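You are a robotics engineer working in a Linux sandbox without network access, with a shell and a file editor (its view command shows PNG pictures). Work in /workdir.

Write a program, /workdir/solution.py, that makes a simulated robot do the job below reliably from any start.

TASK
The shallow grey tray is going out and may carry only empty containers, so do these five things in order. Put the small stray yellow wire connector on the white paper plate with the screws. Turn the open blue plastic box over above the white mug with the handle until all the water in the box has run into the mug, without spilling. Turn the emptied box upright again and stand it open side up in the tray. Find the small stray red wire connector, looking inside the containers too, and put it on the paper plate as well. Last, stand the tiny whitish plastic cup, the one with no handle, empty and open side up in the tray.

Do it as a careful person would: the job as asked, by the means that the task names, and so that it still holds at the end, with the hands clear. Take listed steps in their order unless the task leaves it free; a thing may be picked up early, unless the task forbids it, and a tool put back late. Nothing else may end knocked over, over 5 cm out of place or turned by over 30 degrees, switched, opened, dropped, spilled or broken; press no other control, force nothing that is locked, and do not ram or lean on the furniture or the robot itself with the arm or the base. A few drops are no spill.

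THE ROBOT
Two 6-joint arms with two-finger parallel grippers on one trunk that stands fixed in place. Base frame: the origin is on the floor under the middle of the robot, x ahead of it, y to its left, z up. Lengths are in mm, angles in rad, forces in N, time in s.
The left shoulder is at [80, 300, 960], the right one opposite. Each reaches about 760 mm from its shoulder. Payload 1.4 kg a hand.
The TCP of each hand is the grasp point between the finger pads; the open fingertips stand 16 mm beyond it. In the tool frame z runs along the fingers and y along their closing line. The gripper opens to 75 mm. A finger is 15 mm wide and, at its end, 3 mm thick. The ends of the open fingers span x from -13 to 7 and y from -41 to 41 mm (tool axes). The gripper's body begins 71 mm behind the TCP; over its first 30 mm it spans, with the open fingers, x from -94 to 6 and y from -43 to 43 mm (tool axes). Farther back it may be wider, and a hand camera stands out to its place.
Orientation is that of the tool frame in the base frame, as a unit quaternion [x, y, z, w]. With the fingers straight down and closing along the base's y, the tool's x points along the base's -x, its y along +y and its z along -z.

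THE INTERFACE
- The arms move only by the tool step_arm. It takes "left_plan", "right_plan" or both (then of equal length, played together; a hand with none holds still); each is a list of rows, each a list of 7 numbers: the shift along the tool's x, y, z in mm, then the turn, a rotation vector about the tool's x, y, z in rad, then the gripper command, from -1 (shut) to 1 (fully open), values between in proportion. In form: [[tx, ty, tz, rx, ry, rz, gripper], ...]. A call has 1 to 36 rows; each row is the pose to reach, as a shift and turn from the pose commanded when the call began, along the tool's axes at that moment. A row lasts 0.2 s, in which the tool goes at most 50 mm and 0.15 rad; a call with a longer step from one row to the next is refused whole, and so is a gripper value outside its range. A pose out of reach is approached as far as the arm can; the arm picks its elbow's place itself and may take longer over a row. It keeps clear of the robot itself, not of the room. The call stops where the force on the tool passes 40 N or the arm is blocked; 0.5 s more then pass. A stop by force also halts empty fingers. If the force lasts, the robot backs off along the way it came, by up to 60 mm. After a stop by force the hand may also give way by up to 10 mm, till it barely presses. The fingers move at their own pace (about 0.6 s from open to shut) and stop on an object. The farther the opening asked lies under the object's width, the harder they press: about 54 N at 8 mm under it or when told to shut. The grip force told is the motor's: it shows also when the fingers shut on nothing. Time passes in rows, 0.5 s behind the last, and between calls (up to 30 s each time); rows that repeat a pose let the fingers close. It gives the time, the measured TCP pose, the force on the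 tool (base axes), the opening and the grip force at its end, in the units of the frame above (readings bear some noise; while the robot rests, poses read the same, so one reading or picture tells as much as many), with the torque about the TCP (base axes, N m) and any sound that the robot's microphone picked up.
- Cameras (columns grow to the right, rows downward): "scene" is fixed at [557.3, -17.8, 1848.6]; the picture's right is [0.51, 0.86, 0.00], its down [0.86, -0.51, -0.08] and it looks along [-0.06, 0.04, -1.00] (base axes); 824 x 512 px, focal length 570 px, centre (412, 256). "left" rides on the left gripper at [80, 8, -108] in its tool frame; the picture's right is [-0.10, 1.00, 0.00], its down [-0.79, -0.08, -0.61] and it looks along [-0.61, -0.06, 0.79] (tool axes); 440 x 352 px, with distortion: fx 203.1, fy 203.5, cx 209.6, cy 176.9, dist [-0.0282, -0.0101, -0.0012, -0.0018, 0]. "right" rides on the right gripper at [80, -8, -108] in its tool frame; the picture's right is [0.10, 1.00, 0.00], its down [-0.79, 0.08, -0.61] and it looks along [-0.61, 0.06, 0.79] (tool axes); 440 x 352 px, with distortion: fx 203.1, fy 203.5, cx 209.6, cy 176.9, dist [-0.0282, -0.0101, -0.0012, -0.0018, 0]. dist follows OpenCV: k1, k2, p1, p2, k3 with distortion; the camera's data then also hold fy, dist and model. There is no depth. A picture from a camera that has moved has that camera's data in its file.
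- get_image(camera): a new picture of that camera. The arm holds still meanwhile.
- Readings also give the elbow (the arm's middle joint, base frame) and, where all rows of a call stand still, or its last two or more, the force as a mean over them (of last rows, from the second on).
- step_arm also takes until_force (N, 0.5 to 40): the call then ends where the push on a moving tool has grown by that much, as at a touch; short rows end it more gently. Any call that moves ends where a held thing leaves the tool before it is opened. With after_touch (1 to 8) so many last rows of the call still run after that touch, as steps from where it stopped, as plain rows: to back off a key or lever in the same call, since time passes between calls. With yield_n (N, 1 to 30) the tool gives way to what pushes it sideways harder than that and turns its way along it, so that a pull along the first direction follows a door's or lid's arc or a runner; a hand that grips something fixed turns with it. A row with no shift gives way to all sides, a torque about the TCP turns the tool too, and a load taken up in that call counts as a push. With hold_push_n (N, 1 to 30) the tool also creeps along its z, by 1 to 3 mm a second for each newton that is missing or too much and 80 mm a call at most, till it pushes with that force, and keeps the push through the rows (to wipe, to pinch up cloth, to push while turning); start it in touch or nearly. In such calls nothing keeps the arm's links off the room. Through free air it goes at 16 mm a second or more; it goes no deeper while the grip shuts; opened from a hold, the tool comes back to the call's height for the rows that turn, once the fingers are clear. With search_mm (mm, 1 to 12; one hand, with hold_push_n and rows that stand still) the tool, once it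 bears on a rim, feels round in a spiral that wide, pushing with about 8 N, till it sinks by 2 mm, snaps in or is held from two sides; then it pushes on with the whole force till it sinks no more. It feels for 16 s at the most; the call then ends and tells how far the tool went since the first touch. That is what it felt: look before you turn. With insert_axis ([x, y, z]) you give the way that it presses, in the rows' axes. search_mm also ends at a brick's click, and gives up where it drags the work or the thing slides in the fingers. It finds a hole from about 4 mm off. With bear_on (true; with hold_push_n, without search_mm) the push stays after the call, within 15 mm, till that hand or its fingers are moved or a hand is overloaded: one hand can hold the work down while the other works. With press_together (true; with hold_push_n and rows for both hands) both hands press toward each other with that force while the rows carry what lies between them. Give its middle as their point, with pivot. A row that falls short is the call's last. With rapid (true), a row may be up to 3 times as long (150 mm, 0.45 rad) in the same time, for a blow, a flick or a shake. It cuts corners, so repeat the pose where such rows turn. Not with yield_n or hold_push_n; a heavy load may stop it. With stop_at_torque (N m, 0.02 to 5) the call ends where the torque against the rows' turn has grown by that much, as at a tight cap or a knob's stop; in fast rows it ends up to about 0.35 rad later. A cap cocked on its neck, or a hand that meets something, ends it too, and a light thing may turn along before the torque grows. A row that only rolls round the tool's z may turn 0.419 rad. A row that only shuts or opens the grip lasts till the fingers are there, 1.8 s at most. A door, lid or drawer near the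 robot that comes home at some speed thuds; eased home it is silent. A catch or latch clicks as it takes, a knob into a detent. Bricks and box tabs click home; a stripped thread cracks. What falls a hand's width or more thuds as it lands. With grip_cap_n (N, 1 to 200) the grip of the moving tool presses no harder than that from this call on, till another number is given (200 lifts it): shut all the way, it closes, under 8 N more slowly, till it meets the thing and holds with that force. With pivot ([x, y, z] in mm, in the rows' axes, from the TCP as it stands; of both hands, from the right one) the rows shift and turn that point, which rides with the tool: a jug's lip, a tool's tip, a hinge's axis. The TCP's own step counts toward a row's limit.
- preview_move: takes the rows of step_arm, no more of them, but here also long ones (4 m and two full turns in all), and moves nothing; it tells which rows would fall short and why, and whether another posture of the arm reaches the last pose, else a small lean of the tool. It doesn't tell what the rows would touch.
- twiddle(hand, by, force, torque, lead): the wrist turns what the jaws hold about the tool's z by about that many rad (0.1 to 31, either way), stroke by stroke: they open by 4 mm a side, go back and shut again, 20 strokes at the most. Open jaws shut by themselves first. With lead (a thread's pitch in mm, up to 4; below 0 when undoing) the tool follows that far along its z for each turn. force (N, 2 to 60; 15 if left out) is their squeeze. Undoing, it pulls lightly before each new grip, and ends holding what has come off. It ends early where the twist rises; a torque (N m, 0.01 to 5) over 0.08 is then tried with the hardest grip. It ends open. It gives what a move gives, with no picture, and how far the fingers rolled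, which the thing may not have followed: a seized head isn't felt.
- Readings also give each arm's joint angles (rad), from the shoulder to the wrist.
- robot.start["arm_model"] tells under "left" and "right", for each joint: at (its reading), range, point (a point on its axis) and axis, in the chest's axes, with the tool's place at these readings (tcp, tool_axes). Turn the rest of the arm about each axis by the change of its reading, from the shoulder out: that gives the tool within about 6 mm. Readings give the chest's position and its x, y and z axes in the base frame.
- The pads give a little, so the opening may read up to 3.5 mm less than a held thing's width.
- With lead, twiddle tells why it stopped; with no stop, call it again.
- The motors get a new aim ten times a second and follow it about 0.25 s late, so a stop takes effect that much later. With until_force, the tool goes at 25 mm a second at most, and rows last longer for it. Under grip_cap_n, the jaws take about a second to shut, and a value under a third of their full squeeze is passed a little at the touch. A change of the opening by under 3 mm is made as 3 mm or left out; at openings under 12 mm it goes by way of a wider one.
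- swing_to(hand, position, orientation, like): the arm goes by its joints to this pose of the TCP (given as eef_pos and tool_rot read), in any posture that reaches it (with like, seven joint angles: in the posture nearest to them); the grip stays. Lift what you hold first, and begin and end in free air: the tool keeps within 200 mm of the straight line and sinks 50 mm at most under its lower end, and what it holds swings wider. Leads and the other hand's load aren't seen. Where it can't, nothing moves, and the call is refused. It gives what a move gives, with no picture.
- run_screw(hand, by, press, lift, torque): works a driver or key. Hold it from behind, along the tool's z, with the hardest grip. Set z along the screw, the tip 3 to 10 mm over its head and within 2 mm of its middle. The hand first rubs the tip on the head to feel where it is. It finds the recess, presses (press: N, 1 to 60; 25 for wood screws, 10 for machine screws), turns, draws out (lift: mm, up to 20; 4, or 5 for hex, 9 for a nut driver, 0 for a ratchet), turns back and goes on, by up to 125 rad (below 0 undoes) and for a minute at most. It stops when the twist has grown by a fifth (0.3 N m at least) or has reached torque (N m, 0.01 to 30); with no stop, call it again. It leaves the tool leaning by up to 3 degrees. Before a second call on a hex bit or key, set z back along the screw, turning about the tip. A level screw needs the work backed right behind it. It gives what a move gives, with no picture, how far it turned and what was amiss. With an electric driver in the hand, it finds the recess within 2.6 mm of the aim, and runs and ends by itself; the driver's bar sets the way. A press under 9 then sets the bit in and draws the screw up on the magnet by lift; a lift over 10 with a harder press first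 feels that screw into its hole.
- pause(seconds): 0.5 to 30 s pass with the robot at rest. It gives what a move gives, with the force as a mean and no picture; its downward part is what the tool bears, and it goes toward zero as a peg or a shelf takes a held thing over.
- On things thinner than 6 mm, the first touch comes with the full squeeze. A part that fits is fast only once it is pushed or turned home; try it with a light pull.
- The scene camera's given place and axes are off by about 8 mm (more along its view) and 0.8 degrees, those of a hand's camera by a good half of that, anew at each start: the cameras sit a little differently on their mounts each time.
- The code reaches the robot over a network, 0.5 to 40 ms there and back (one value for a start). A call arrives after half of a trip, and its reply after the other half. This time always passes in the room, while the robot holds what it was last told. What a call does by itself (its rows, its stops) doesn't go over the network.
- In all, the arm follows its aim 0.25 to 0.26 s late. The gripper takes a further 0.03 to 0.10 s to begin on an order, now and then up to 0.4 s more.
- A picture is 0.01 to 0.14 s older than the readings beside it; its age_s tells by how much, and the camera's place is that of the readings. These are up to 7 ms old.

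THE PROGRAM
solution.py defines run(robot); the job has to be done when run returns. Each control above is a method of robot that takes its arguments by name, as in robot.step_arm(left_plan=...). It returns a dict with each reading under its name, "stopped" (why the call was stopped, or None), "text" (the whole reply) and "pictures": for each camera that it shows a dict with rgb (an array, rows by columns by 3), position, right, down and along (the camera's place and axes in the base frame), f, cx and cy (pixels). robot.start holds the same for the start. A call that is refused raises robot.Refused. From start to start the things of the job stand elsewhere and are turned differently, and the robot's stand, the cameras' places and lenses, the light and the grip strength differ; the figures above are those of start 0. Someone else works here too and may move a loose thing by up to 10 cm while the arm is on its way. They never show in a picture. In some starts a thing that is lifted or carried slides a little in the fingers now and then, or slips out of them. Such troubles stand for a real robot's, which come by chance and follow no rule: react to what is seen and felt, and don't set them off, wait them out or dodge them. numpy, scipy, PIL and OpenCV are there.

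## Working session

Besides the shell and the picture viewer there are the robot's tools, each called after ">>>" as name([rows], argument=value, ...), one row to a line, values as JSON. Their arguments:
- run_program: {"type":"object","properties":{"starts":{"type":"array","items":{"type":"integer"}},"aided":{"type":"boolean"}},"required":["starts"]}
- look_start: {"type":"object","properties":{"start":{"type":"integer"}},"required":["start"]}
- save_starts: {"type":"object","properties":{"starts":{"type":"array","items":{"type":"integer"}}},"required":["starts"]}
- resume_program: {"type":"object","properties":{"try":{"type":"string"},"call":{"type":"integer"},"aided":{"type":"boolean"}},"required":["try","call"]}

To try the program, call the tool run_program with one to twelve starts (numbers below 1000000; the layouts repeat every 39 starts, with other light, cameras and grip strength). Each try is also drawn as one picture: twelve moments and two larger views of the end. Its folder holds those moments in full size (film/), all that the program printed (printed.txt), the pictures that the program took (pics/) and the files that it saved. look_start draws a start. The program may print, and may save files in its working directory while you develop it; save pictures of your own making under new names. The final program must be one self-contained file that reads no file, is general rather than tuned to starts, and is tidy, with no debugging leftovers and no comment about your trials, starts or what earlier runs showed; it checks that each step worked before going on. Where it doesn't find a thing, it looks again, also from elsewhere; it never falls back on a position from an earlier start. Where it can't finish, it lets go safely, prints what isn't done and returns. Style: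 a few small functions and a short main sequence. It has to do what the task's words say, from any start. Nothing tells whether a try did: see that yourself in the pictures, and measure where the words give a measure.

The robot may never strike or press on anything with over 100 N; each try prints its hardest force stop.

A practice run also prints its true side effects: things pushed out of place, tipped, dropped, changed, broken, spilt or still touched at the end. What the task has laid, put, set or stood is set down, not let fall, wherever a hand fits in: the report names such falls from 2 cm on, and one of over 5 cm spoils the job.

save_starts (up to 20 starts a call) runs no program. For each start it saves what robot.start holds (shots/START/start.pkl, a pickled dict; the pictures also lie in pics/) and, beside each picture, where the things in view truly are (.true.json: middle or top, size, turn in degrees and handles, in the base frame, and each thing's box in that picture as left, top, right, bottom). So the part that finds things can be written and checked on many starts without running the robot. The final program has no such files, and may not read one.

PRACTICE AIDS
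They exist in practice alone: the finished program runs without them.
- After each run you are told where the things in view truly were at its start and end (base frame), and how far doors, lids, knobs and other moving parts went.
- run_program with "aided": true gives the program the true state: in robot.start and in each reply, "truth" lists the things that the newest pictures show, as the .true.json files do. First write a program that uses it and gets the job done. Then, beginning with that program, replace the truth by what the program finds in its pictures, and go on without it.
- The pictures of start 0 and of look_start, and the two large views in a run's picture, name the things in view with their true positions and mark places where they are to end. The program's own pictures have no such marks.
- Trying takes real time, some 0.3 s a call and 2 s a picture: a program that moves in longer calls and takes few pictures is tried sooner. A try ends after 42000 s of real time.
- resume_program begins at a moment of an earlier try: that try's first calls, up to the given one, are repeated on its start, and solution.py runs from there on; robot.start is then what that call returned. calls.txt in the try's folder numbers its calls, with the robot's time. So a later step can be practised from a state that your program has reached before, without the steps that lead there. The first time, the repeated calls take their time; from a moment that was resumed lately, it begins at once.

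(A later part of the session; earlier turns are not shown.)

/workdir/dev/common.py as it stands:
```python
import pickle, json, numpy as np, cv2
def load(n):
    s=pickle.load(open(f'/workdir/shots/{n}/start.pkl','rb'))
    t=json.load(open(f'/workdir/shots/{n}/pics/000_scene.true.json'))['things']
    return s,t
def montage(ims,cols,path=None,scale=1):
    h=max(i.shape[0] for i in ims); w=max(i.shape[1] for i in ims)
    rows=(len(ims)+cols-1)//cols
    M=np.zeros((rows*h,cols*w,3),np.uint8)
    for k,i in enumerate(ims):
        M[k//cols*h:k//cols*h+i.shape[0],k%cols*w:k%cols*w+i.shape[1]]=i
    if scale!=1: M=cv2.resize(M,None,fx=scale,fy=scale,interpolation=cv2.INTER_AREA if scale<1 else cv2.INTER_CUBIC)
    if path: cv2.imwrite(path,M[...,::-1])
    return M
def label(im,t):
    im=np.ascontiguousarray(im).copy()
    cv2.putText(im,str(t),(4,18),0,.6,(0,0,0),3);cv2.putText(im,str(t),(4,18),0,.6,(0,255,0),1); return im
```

View /workdir/out/sc0.png

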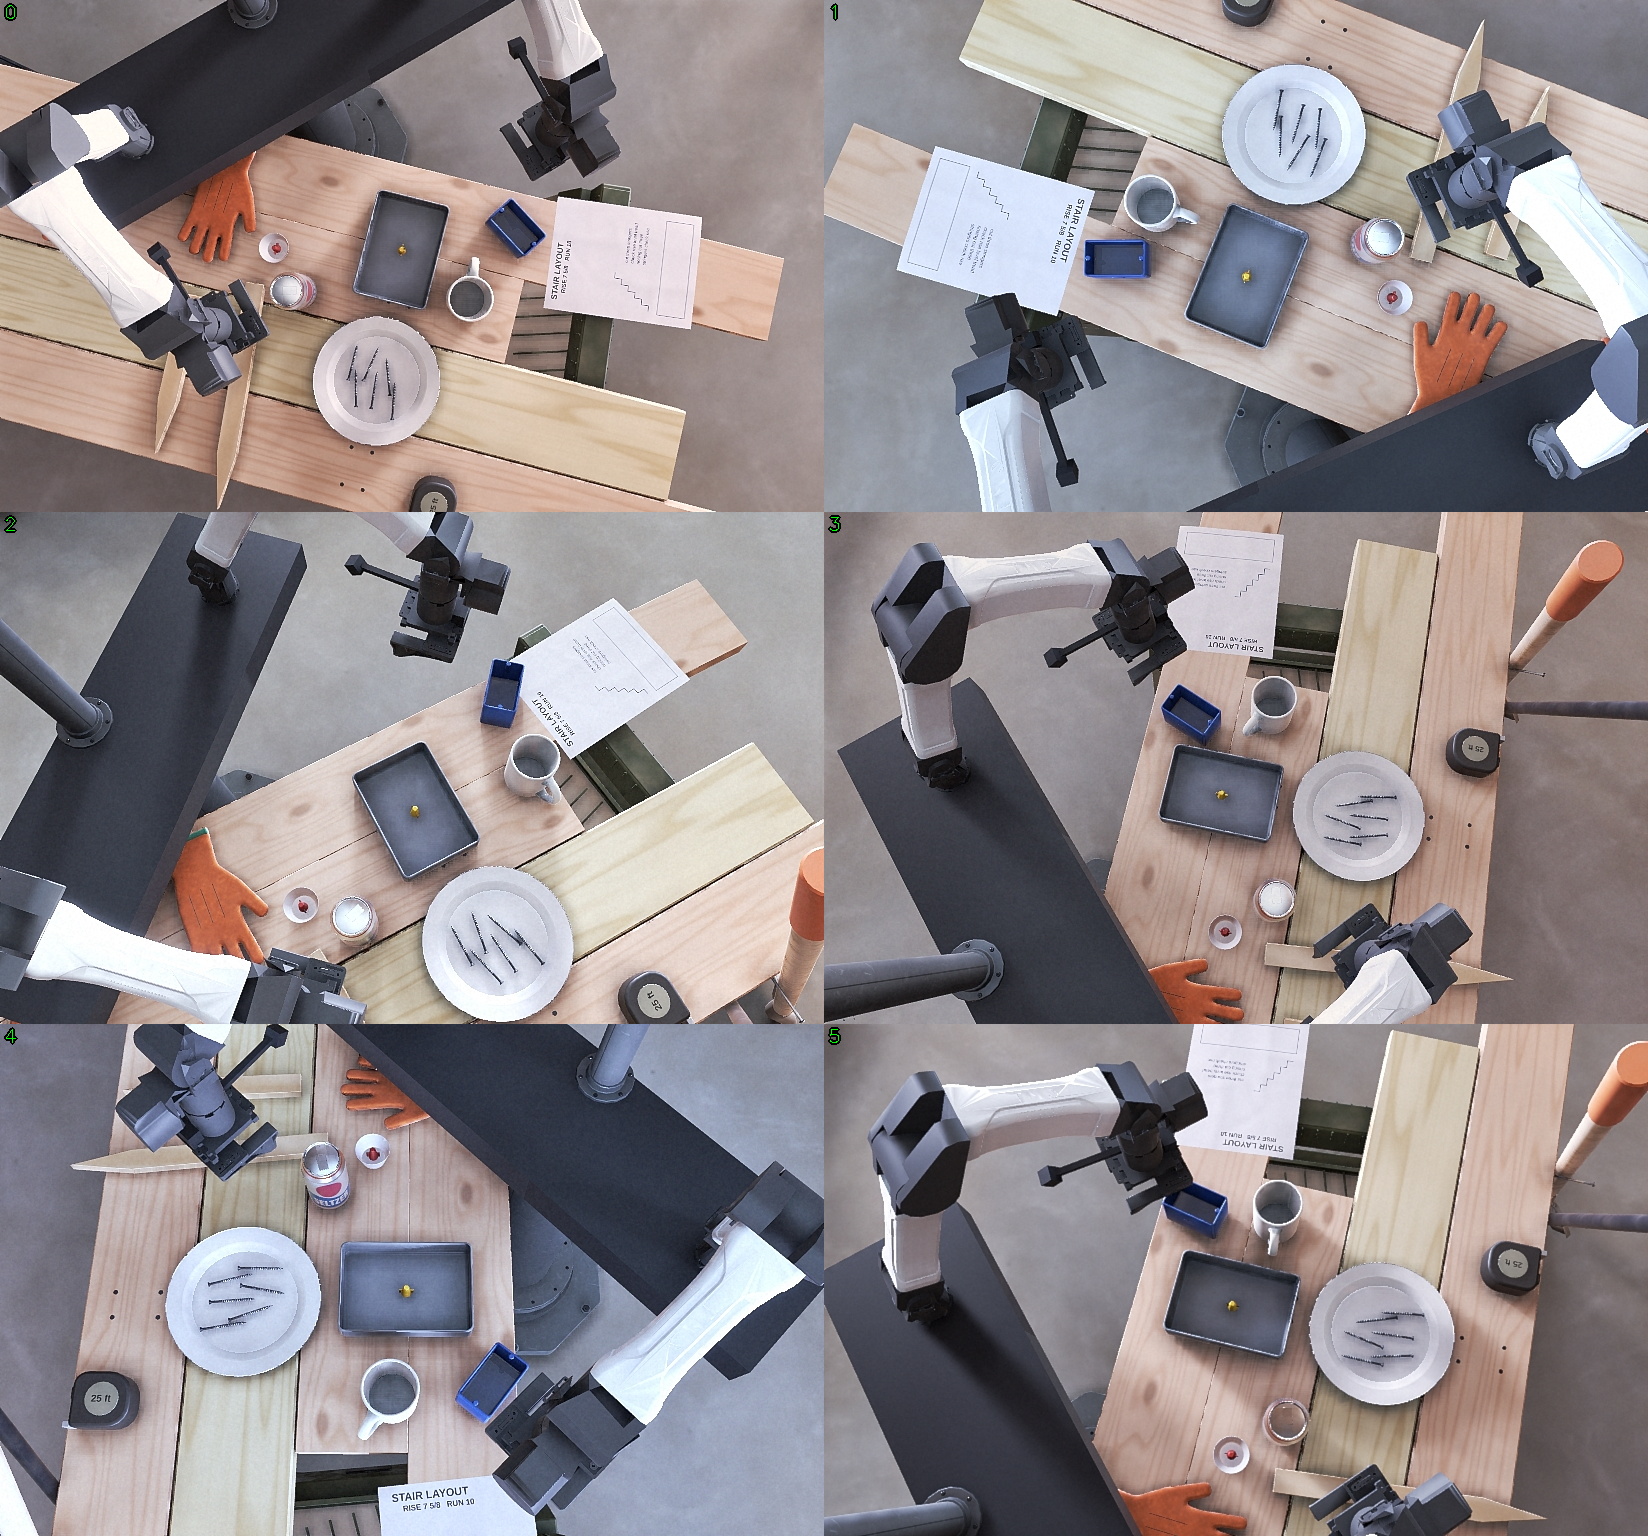

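View /workdir/out/sc6.png

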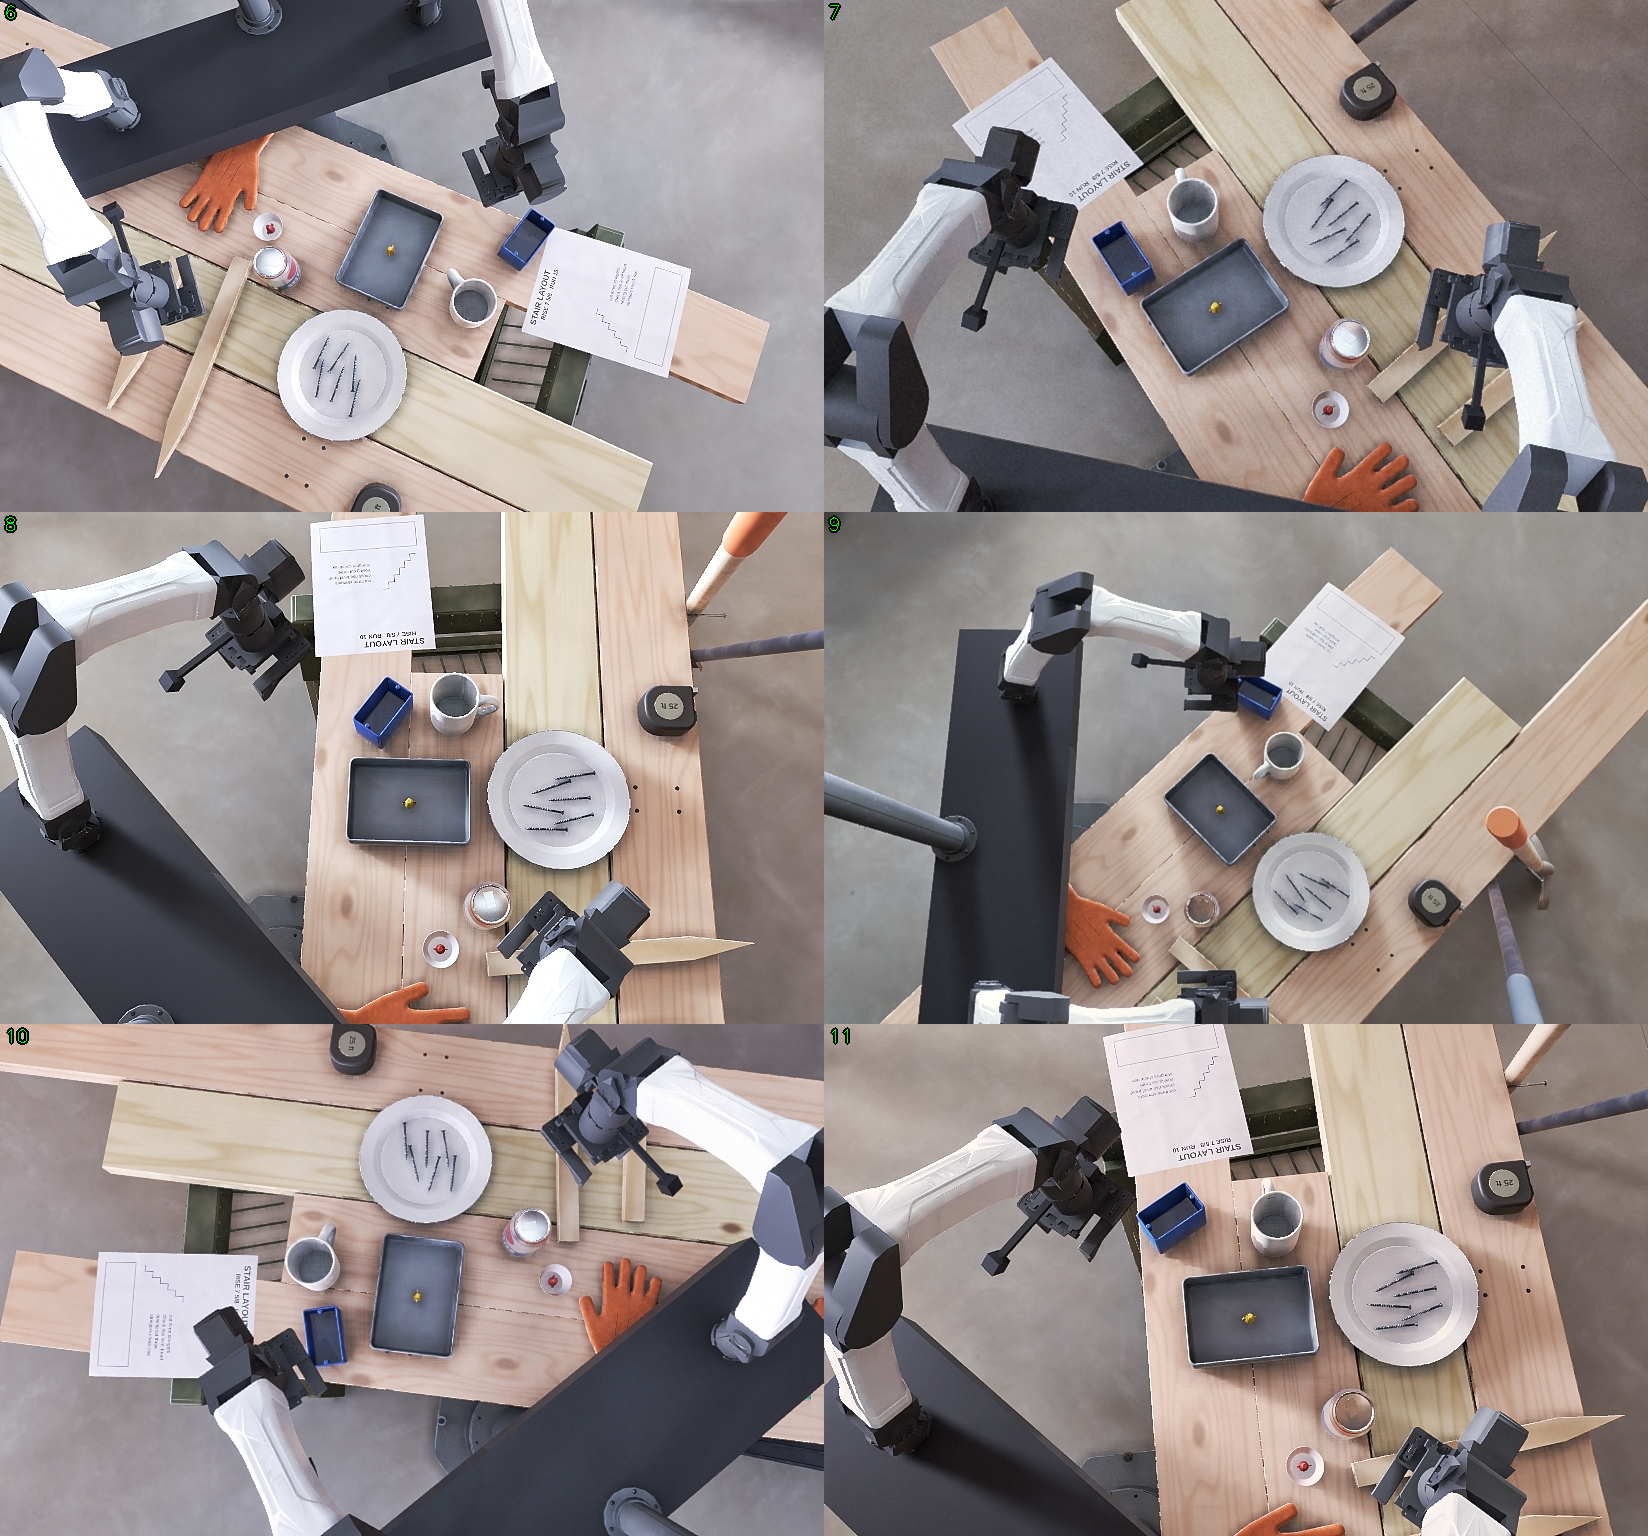

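```bash
cd /workdir/dev; python3 -c "
from common import *
ims=[]
for n in [2,4,7,8,11,18,22,33]:
    s,t=load(n)
    rgb=s['pictures']['scene']['rgb']
    for x in t:
        if x['name'] in('single outlet box','mug','small cup') or (x['name']=='wire connector' and x['centre'][1]>-100):
            l,tp,r,b=x['box']; cx,cy=(l+r)//2,(tp+b)//2; h=48 if x['name'] in('single outlet box','mug') else 24
            p=cv2.copyMakeBorder(rgb,60,60,60,60,0)[cy+60-h:cy+60+h,cx+60-h:cx+60+h]
            ims.append(cv2.resize(p,(192,192),interpolation=cv2.INTER_CUBIC))
montage(ims,8,'../out/zoom.png')
ims=[]
for n in [0,1,2,3,4,5]:
    s,t=load(n)
    ims+= [label(s['pictures'][k]['rgb'],n) for k in('left','right')]
montage(ims,4,'../out/hands.png')
"
```

```text
(no output)
```

View /workdir/out/zoom.png

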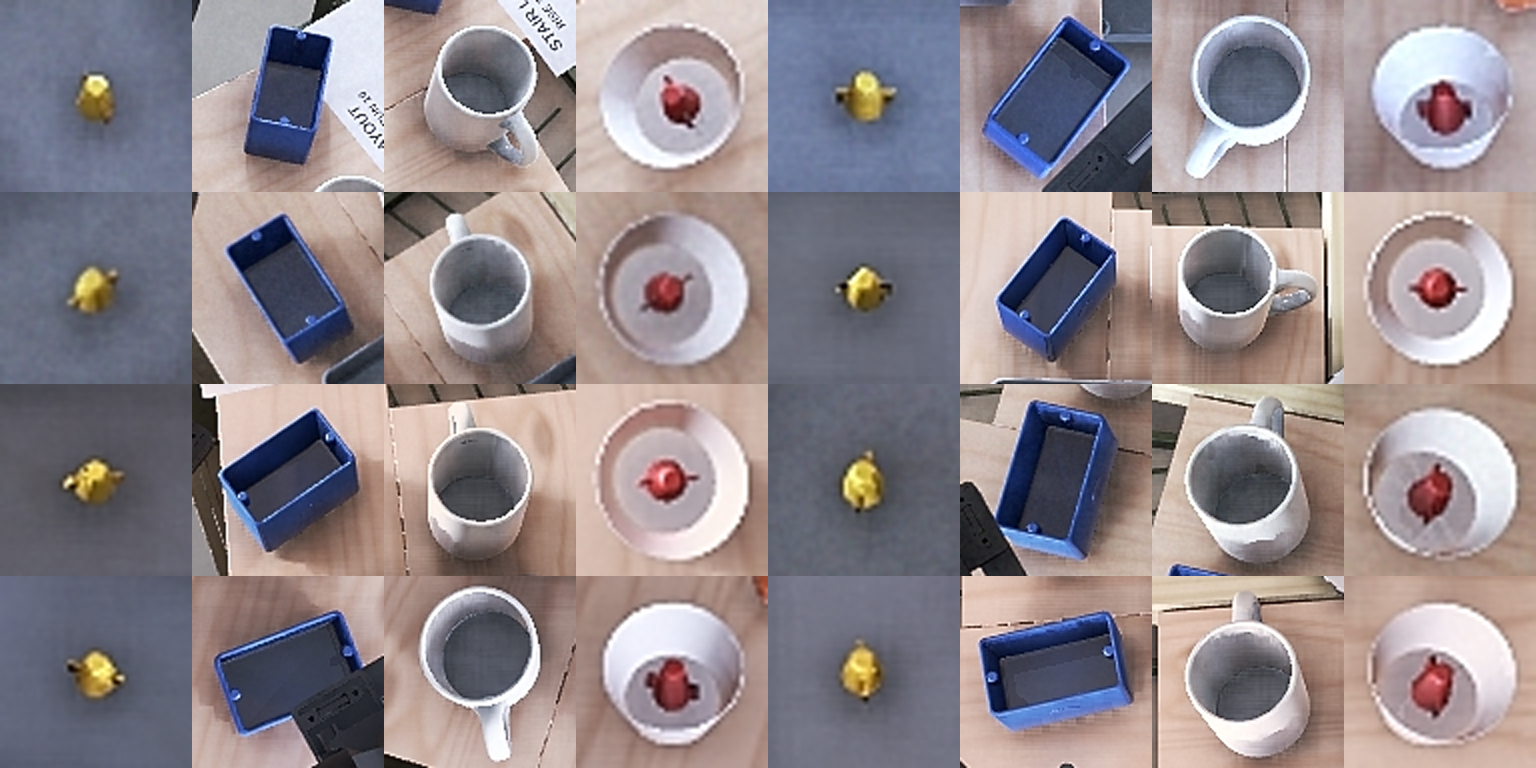

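View /workdir/out/hands.png

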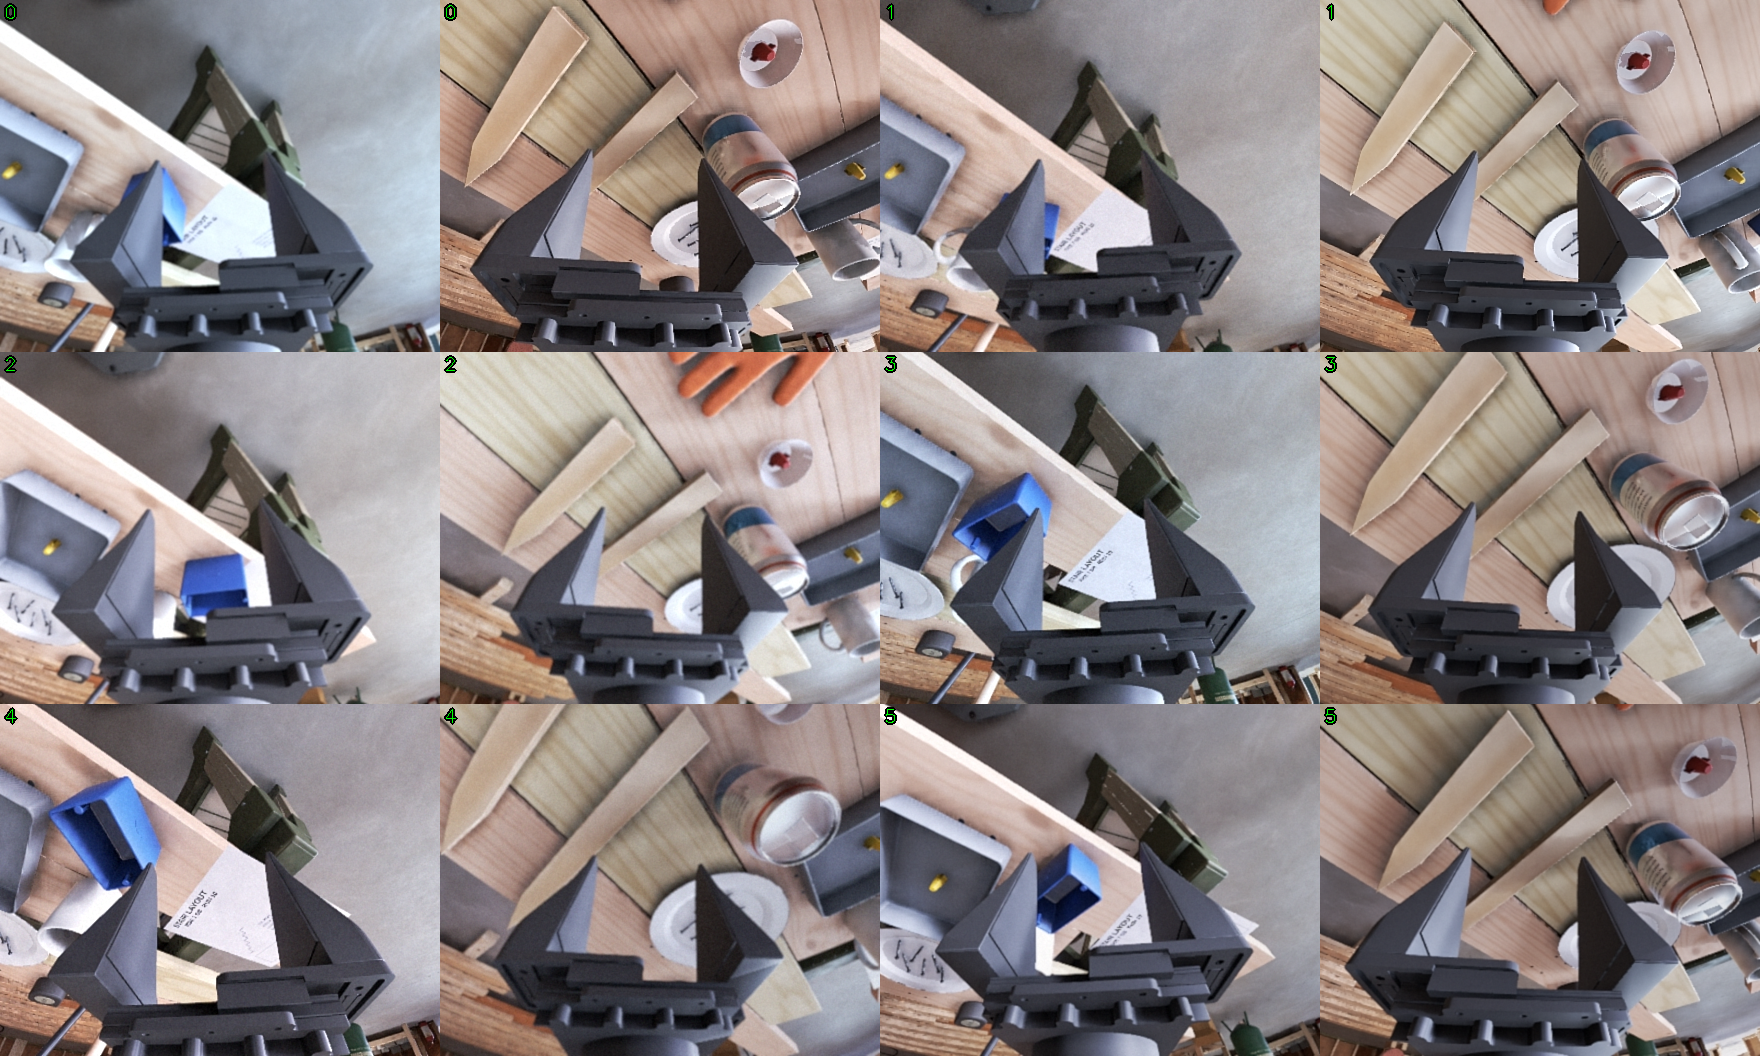

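```bash
cd /workdir; cat > solution.py <<'E'
import numpy as np, pickle, time, os
from scipy.spatial.transform import Rotation as Rot
DOWN=np.diag([-1.,1,-1])
LOG=[]
def pose(r,h):
    T=np.eye(4); T[:3,:3]=Rot.from_quat(r[h+'_tool_rot']).as_matrix(); T[:3,3]=r[h+'_eef_pos']; return T
def mk(p,yaw=0,pitch=0,roll=0):
    T=np.eye(4); T[:3,:3]=Rot.from_euler('z',yaw,degrees=True).as_matrix()@DOWN@Rot.from_euler('YX',[pitch,roll],degrees=True).as_matrix(); T[:3,3]=p; return T
def run(robot):
    st={'r':robot.start}
    LOG.append(('start',None,robot.start))
    def move(h,T,g=1,**kw):
        D=np.linalg.inv(pose(st['r'],h))@T
        rv=Rot.from_matrix(D[:3,:3]).as_rotvec(); t=D[:3,3]
        n=int(max(np.linalg.norm(t)/30,np.linalg.norm(rv)/.12,1))+1
        rows=[[*(t*k/n),*(rv*k/n),g] for k in range(1,n+1)]
        t0=time.time()
        r=robot.step_arm(**{h+'_plan':rows},**kw)
        st['r']=r
        E=np.linalg.inv(T)@pose(r,h)
        print(h,n,'t',r['time'],'real',round(time.time()-t0,2),r['stopped'],list(r['pictures']),'err',np.round(pose(r,h)[:3,3]-T[:3,3],1),np.round(np.degrees(Rot.from_matrix(E[:3,:3]).as_rotvec()),2),r[h+'_ft_force'])
        LOG.append(('move',(h,T,rows),r))
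        return r
    def pic(c):
        t0=time.time()
        r=robot.get_image(camera=c); LOG.append(('pic',c,r)); print('pic',c,round(time.time()-t0,2),r.get('time'),list(r.keys())); return r
    print(os.getcwd())
    r=move('right',mk([400,-300,960])); print(r['text'])
    print(pic('right')['text'])
    for T in [mk([440,-40,930]),mk([440,-40,930],45),mk([460,0,880],45),mk([460,0,850],45),mk([460,0,930],45,-25),mk([460,0,930],45,25),mk([440,-40,950],-45),mk([330,-196,950],0),mk([330,-196,900],90),mk([330,-196,850],90),mk([330,-196,950],90)]:
        move('right',T); pic('right')
    move('right',mk([330,-300,950],0),-1); pic('right'); pic('scene')
    move('right',mk([330,-300,950],0),0); pic('right')
    print(robot.preview_move(left_plan=[[0,0,0,0,0,3,1]])['text'])
    pickle.dump(LOG,open('log.pkl','wb'))
E
```

```text
(no output)
```

>>> run_program(starts=[0], aided=true)

```text
start 0: the program ran to its end; ended at 23 s after 30 calls; force stops 0; side effects: none; picture: runs/003_start0/film.png
truly, at the start (base frame, mm): wire connector middle [460.0, 7.0, 764.0], turned 135.0 degrees; paper plate middle [645.0, -157.0, 757.0], turned 135.0 degrees; single outlet box middle [535.0, 207.0, 782.0], turned -79.0 degrees; mug middle [587.0, 77.0, 795.0], turned 140.0 degrees; fixings tray middle [460.0, 7.0, 767.0], turned 135.0 degrees; wire connector middle [334.0, -196.0, 764.0], turned 135.0 degrees; small cup middle [334.0, -196.0, 763.0], turned 135.0 degrees; drink can middle [428.0, -199.0, 808.0], turned 150.0 degrees; cleated plank top middle [487.0, -254.0, 719.0], turned 135.0 degrees; wooden stake middle [535.0, -396.0, 755.0], turned 141.0 degrees; wooden stake middle [440.0, -478.0, 755.0], turned 138.0 degrees; work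 glove middle [191.0, -235.0, 754.0]; wood screw middle [594.0, -180.0, 756.0], turned 135.0 degrees; wood screw middle [614.0, -152.0, 756.0], turned 125.0 degrees; wood screw middle [639.0, -199.0, 756.0], turned 150.0 degrees; wood screw middle [659.0, -171.0, 756.0], turned 140.0 degrees
truly, at the end (base frame, mm): wire connector middle [460.0, 7.0, 764.0], turned 135.0 degrees; paper plate middle [645.0, -157.0, 757.0], turned 135.0 degrees; single outlet box middle [535.0, 207.0, 782.0], turned -79.0 degrees; mug middle [587.0, 77.0, 795.0], turned 140.0 degrees; fixings tray middle [460.0, 7.0, 767.0], turned 135.0 degrees; wire connector middle [334.0, -196.0, 764.0], turned 135.0 degrees; small cup middle [334.0, -196.0, 763.0], turned 135.0 degrees; drink can middle [428.0, -199.0, 808.0], turned 150.0 degrees; cleated plank top middle [487.0, -254.0, 719.0], turned 135.0 degrees; work glove middle [191.0, -235.0, 754.0]; wooden stake middle [440.0, -478.0, 755.0], turned 138.0 degrees; wooden stake middle [535.0, -396.0, 755.0], turned 141.0 degrees; layout sheet middle [695.0, 360.0, 748.0], its own corners [[867.0, 400.0, 748.0], [699.0, 536.0, 745.0], [523.0, 320.0, 747.0], [691.0, 184.0, 744.0]], 100% lying open; wood screw middle [594.0, -180.0, 756.0], turned 135.0 degrees; wood screw middle [614.0, -152.0, 756.0], turned 125.0 degrees; wood screw middle [639.0, -199.0, 756.0], turned 150.0 degrees
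[-0.0, 0.1, 960.0]
chest axes: [[1.0, 0.0, 0.0], [0.0, 1.0, 0.0], [0.0, 0.0, 1.0]]
pic right 0.58 None ['stopped', 'text', 'taken', 'truth', 'pictures']
taken
right 9 t 3.3 real 3.75 None [] err [ -3.8 -34.5  14.6] [-0.69 -1.26 -0.23] [-6.6, -4.7, -1.8]
pic right 0.59 None ['stopped', 'text', 'taken', 'truth', 'pictures']
right 7 t 4.3 real 1.55 None [] err [ -4.6 -32.    7.8] [ 0.37 -1.49 39.15] [-4.4, -2.5, -1.4]
pic right 0.57 None ['stopped', 'text', 'taken', 'truth', 'pictures']
right 6 t 5.3 real 1.59 None [] err [-22.2 -60.4  46.9] [ 0.3  -1.64 32.82] [1.1, 1.5, 0.5]
pic right 0.71 None ['stopped', 'text', 'taken', 'truth', 'pictures']
right 5 t 6.2 real 1.68 None [] err [-16.2 -43.9  56.1] [ 0.26 -2.14 23.1 ] [3.4, 1.9, 3.6]
pic right 0.68 None ['stopped', 'text', 'taken', 'truth', 'pictures']
right 5 t 7.8 real 2.54 None [] err [ -3.6  -3.  -18.5] [-0.46  2.59  0.02] [-4.0, -2.9, -2.4]
pic right 0.76 None ['stopped', 'text', 'taken', 'truth', 'pictures']
right 7 t 9.0 real 1.84 None [] err [ -5.2  -2.7 -13.2] [ -0.49 -35.3   -0.48] [5.0, 2.2, -1.1]
pic right 0.56 None ['stopped', 'text', 'taken', 'truth', 'pictures']
right 14 t 10.5 real 2.37 None [] err [10.5 30.1 -9.7] [ -8.35  -7.24 -61.57] [-4.0, -2.3, -0.1]
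pic right 0.75 None ['stopped', 'text', 'taken', 'truth', 'pictures']
right 8 t 12.7 real 3.51 None [] err [-0.4 -1.  -4.7] [0.57 0.92 0.34] [1.3, 1.2, 0.0]
pic right 0.47 None ['stopped', 'text', 'taken', 'truth', 'pictures']
right 14 t 16.0 real 5.42 None [] err [ 0.1 -1.   2.5] [0.   0.16 0.65] [5.9, 2.3, 0.5]
pic right 0.64 None ['stopped', 'text', 'taken', 'truth', 'pictures']
right 2 t 17.0 real 1.54 None [] err [1.9 0.9 4.8] [ 0.73 -0.57  0.16] [-0.7, -1.3, 1.9]
pic right 0.46 None ['stopped', 'text', 'taken', 'truth', 'pictures']
right 4 t 18.4 real 1.91 None [] err [-2.8 -2.2 -8.3] [-1.13  0.65 -0.49] [0.2, -0.7, -2.5]
pic right 0.47 None ['stopped', 'text', 'taken', 'truth', 'pictures']
right 14 t 21.7 real 5.14 None [] err [0.9 2.3 2.6] [-0.34 -0.23 -0.57] [-3.8, -0.2, -2.6]
pic right 0.6 None ['stopped', 'text', 'taken', 'truth', 'pictures']
pic scene 0.58 None ['stopped', 'text', 'taken', 'truth', 'pictures']
right 2 t 22.7 real 1.61 None [] err [1.3 1.6 2.4] [-0.11 -0.46 -0.34] [0.7, 0.2, 0.8]
pic right 0.54 None ['stopped', 'text', 'taken', 'truth', 'pictures']
left hand would fall short: row 1 (row 1: joint 6 at its end (1 is at the shoulder); short by 1.0 mm and 0.838 rad; no clear posture reaches the last pose from here)
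```

```bash
cd /workdir; ls runs/003_start0 runs/003_start0/*/ | head -70; cat runs/003_start0/calls.txt | cut -c1-200 | head -12; head -30 runs/003_start0/printed.txt; python3 -c "
import pickle,glob
L=pickle.load(open(glob.glob('runs/003_start0/**/log.pkl',recursive=True)[0],'rb'))
for k,a,r in L[3:8]:
    if k=='move': print(r['text']); print(r.keys())
    else: print(r['taken'], r['truth'] if len(str(r['truth']))<1500 else str(r['truth'])[:1500])
"
```

```text
runs/003_start0:
calls.txt
film
film.png
log.pkl
pics
printed.txt
solution.py

runs/003_start0/film/:
00_0s.png
01_5s.png
02_5s.png
03_11s.png
04_11s.png
05_16s.png
06_16s.png
07_22s.png
08_22s.png
09_22s.png
10_22s.png
11_23s.png

runs/003_start0/pics/:
000_left.json
000_left.png
000_right.json
000_right.png
000_scene.json
000_scene.png
002_right.json
002_right.png
004_right.json
004_right.png
006_right.json
006_right.png
009_right.json
009_right.png
011_right.json
011_right.png
013_right.json
013_right.png
015_right.json
015_right.png
018_right.json
018_right.png
020_right.json
020_right.png
023_right.json
023_right.png
025_right.json
025_right.png
027_right.json
027_right.png
030_right.json
030_right.png
031_scene.json
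031_scene.png
033_right.json
033_right.png
1 1.2 s step_arm
2 1.2 s get_image
3 3.3 s step_arm
4 3.4 s get_image
5 4.3 s step_arm
6 4.3 s get_image
7 5.3 s step_arm
8 5.3 s get_image
9 6.2 s step_arm
10 6.2 s get_image
11 7.8 s step_arm
12 7.8 s get_image
/workdir/runs/003_start0
right 3 t 1.2 real 2.04 None [] err [-1.3 -0.4 -5.4] [ 0.    1.03 -0.11] [1.2, -0.5, -1.8]
time: 1.2
left_eef_pos: [396.1, 300.2, 884.4]
left_tool_rot: [0.004, 1.0, 0.003, -0.002]
left_ft_force: [-1.1, 0.7, 0.1]
left_torque: [0.0, -0.01, 0.02]
left_grip_width: 75.0
left_gripper_force: 0.0
left_joint angles: [0.003, 0.468, 0.0, 1.628, 1.049, 1.578, -0.003]
left_elbow: [199.0, 299.9, 1195.9]
right_eef_pos: [398.7, -300.4, 954.6]
right_tool_rot: [-0.001, 1.0, 0.0, -0.009]
right_ft_force: [1.2, -0.5, -1.8]
right_torque: [0.01, -0.08, 0.0]
right_grip_width: 75.0
right_gripper_force: 0.0
right_joint angles: [-0.002, 0.449, 0.0, 1.377, 1.333, 1.571, -0.002]
right_elbow: [195.0, -300.0, 1197.9]
right joints allow a turn about the tool's z of: [2.094, -2.094]
chest position: [-0.0, 0.1, 960.0]
chest axes: [[1.0, 0.0, 0.0], [0.0, 1.0, 0.0], [0.0, 0.0, 1.0]]
pic right 0.58 None ['stopped', 'text', 'taken', 'truth', 'pictures']
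taken
right 9 t 3.3 real 3.75 None [] err [ -3.8 -34.5  14.6] [-0.69 -1.26 -0.23] [-6.6, -4.7, -1.8]
pic right 0.59 None ['stopped', 'text', 'taken', 'truth', 'pictures']
right 7 t 4.3 real 1.55 None [] err [ -4.6 -32.    7.8] [ 0.37 -1.49 39.15] [-4.4, -2.5, -1.4]
pic right 0.57 None ['stopped', 'text', 'taken', 'truth', 'pictures']
right 6 t 5.3 real 1.59 None [] err [-22.2 -60.4  46.9] [ 0.3  -1.64 32.82] [1.1, 1.5, 0.5]
pic right 0.71 None ['stopped', 'text', 'taken', 'truth', 'pictures']
time: 3.3
left_eef_pos: [396.1, 300.5, 884.4]
left_tool_rot: [0.003, 1.0, 0.004, -0.002]
left_ft_force: [-0.6, -0.2, 0.9]
left_torque: [0.02, 0.03, -0.04]
left_grip_width: 75.0
left_gripper_force: 0.0
left_joint angles: [0.002, 0.468, 0.0, 1.628, 1.049, 1.578, -0.003]
left_elbow: [199.0, 299.9, 1195.9]
right_eef_pos: [436.2, -74.5, 944.6]
right_tool_rot: [-0.002, 1.0, 0.006, 0.011]
right_ft_force: [-6.6, -4.7, -1.8]
right_torque: [0.05, 0.03, 0.08]
right_grip_width: 75.0
right_gripper_force: 0.1
right_joint angles: [0.492, 0.895, 0.0, 0.674, 1.548, 1.571, 0.489]
right_elbow: [258.9, -192.9, 1124.9]
right hand out of reach, approached as far as the arm can: row 8 (row 8: joint 4 at its end (1 is at the shoulder); short by 7.0 mm and 0.0 rad)
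right joints allow a turn about the tool's z of: [1.571, -0.175]
chest position: [-0.0, 0.1, 960.0]
chest axes: [[1.0, 0.0, 0.0], [0.0, 1.0, 0.0], [0.0, 0.0, 1.0]]
dict_keys(['stopped', 'text', 'time', 'left_eef_pos', 'left_tool_rot', 'left_ft_force', 'left_torque', 'left_grip_width', 'left_gripper_force', 'left_joint angles', 'left_elbow', 'right_eef_pos', 'right_tool_rot', 'right_ft_force', 'right_torque', 'right_grip_width', 'right_gripper_force', 'right_joint angles', 'right_elbow', 'right hand out of reach, approached as far as the arm can', "right joints allow a turn about the tool's z of", 'chest position', 'chest axes', 'truth', 'pictures'])
 [{'name': 'wire connector', 'centre': [460.0, 7.0, 764.0], 'size': [16.0, 16.0, 26.0], 'yaw': 135.0, 'tilt': 0, 'foot_top_z': [751.0, 777.0]}, {'name': 'paper plate', 'centre': [645.0, -157.0, 757.0], 'size': [236.0, 236.0, 20.0], 'yaw': 135.0, 'tilt': 0, 'foot_top_z': [747.0, 767.0]}, {'name': 'single outlet box', 'centre': [535.0, 207.0, 782.0], 'size': [57.0, 95.0, 70.0], 'yaw': -79.0, 'tilt': 0, 'foot_top_z': [747.0, 817.0]}, {'name': 'mug', 'centre': [587.0, 77.0, 795.0], 'size': [116.0, 78.0, 95.0], 'yaw': 140.0, 'tilt': 0, 'foot_top_z': [747.0, 842.0], 'handles': [[546.0, 111.0, 803.0]]}, {'name': 'fixings tray', 'centre': [460.0, 7.0, 767.0], 'size': [200.0, 140.0, 40.0], 'yaw': 135.0, 'tilt': 0, 'foot_top_z': [747.0, 787.0]}, {'name': 'wire connector', 'centre': [334.0, -196.0, 764.0], 'size': [16.0, 16.0, 26.0], 'yaw': 135.0, 'tilt': 0, 'foot_top_z': [751.0, 777.0]}, {'name': 'small cup', 'centre': [334.0, -196.0, 763.0], 'size': [56.0, 55.0, 31.0], 'yaw': 135.0, 'tilt': 0, 'foot_top_z': [747.0, 778.0]}, {'name': 'drink can', 'centre': [428.0, -199.0, 808.0], 'size': [66.0, 66.0, 122.0], 'yaw': 150.0, 'tilt': 0, 'foot_top_z':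 [747.0, 869.0]}, {'name': 'wood screw', 'centre': [594.0, -180.0, 756.0], 'size': [68.0, 8.0, 8.0], 'yaw': 135.0, 'tilt': 1, 'foot_top_z': [751.0, 760.0]}, {'name': 'wood screw', 'centre': [614.0, -152.0, 756.0], 'size': [68.0, 8.0, 8.0], 'yaw': 125.0, 'tilt': 1, 'foot_top_z': [751.0, 760.0]}, {'name': 'wood screw', 'centre': [652.0, -136.0, 75
time: 4.3
left_eef_pos: [396.1, 300.2, 884.4]
left_tool_rot: [0.003, 1.0, 0.004, -0.002]
left_ft_force: [-0.3, -0.2, 0.3]
left_torque: [0.01, 0.0, -0.01]
left_grip_width: 75.0
left_gripper_force: 0.0
left_joint angles: [0.003, 0.468, 0.0, 1.628, 1.049, 1.578, -0.003]
left_elbow: [199.0, 299.9, 1195.9]
right_eef_pos: [435.4, -72.0, 937.8]
right_tool_rot: [-0.051, 0.999, 0.002, 0.013]
right_ft_force: [-4.4, -2.5, -1.4]
right_torque: [0.03, 0.02, -0.04]
right_grip_width: 75.0
right_gripper_force: 0.0
right_joint angles: [0.51, 0.904, 0.0, 0.682, 1.531, 1.58, 0.408]
right_elbow: [258.8, -188.9, 1123.1]
right hand out of reach, approached as far as the arm can: row 2 (row 2: joint 4 at its end (1 is at the shoulder); short by 6.0 mm and 0.105 rad)
right joints allow a turn about the tool's z of: [1.571, -0.175]
chest position: [-0.0, 0.1, 960.0]
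chest axes: [[1.0, 0.0, 0.0], [0.0, 1.0, 0.0], [0.0, 0.0, 1.0]]
dict_keys(['stopped', 'text', 'time', 'left_eef_pos', 'left_tool_rot', 'left_ft_force', 'left_torque', 'left_grip_width', 'left_gripper_force', 'left_joint angles', 'left_elbow', 'right_eef_pos', 'right_tool_rot', 'right_ft_force', 'right_torque', 'right_grip_width', 'right_gripper_force', 'right_joint angles', 'right_elbow', 'right hand out of reach, approached as far as the arm can', "right joints allow a turn about the tool's z of", 'chest position', 'chest axes', 'truth', 'pictures'])
 [{'name': 'wire connector', 'centre': [460.0, 7.0, 764.0], 'size': [16.0, 16.0, 26.0], 'yaw': 135.0, 'tilt': 0, 'foot_top_z': [751.0, 777.0]}, {'name': 'paper plate', 'centre': [645.0, -157.0, 757.0], 'size': [236.0, 236.0, 20.0], 'yaw': 135.0, 'tilt': 0, 'foot_top_z': [747.0, 767.0]}, {'name': 'single outlet box', 'centre': [535.0, 207.0, 782.0], 'size': [57.0, 95.0, 70.0], 'yaw': -79.0, 'tilt': 0, 'foot_top_z': [747.0, 817.0]}, {'name': 'mug', 'centre': [587.0, 77.0, 795.0], 'size': [116.0, 78.0, 95.0], 'yaw': 140.0, 'tilt': 0, 'foot_top_z': [747.0, 842.0], 'handles': [[546.0, 111.0, 803.0]]}, {'name': 'fixings tray', 'centre': [460.0, 7.0, 767.0], 'size': [200.0, 140.0, 40.0], 'yaw': 135.0, 'tilt': 0, 'foot_top_z': [747.0, 787.0]}, {'name': 'wire connector', 'centre': [334.0, -196.0, 764.0], 'size': [16.0, 16.0, 26.0], 'yaw': 135.0, 'tilt': 0, 'foot_top_z': [751.0, 777.0]}, {'name': 'small cup', 'centre': [334.0, -196.0, 763.0], 'size': [56.0, 55.0, 31.0], 'yaw': 135.0, 'tilt': 0, 'foot_top_z': [747.0, 778.0]}, {'name': 'drink can', 'centre': [428.0, -199.0, 808.0], 'size': [66.0, 66.0, 122.0], 'yaw': 150.0, 'tilt': 0, 'foot_top_z': [747.0, 869.0]}, {'name': 'wood screw', 'centre': [594.0, -180.0, 756.0], 'size': [68.0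, 8.0, 8.0], 'yaw': 135.0, 'tilt': 1, 'foot_top_z': [751.0, 760.0]}, {'name': 'wood screw', 'centre': [614.0, -152.0, 756.0], 'size': [68.0, 8.0, 8.0], 'yaw': 125.0, 'tilt': 1, 'foot_top_z': [751.0, 760.0]}, {'name': 'wood screw', 'centre': [652.0, -136.0, 75
time: 5.3
left_eef_pos: [396.1, 300.2, 884.4]
left_tool_rot: [0.003, 1.0, 0.004, -0.002]
left_ft_force: [0.2, 0.6, -0.9]
left_torque: [-0.01, 0.01, -0.01]
left_grip_width: 75.0
left_gripper_force: 0.1
left_joint angles: [0.003, 0.468, 0.0, 1.628, 1.049, 1.578, -0.003]
left_elbow: [199.0, 299.9, 1195.9]
right_eef_pos: [437.8, -60.4, 926.9]
right_tool_rot: [-0.106, 0.994, 0.003, 0.014]
right_ft_force: [1.1, 1.5, 0.5]
right_torque: [-0.03, 0.05, -0.04]
right_grip_width: 75.0
right_gripper_force: 0.0
right_joint angles: [0.536, 0.962, 0.0, 0.621, 1.531, 1.578, 0.325]
right_elbow: [263.1, -178.9, 1111.1]
right hand out of reach, approached as far as the arm can: row 2 (row 2: joint 4 at its end (1 is at the shoulder); short by 17.0 mm and 0.122 rad)
right joints allow a turn about the tool's z of: [1.745, -2.443]
chest position: [-0.0, 0.1, 960.0]
chest axes: [[1.0, 0.0, 0.0], [0.0, 1.0, 0.0], [0.0, 0.0, 1.0]]
dict_keys(['stopped', 'text', 'time', 'left_eef_pos', 'left_tool_rot', 'left_ft_force', 'left_torque', 'left_grip_width', 'left_gripper_force', 'left_joint angles', 'left_elbow', 'right_eef_pos', 'right_tool_rot', 'right_ft_force', 'right_torque', 'right_grip_width', 'right_gripper_force', 'right_joint angles', 'right_elbow', 'right hand out of reach, approached as far as the arm can', "right joints allow a turn about the tool's z of", 'chest position', 'chest axes', 'truth', 'pictures'])
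```

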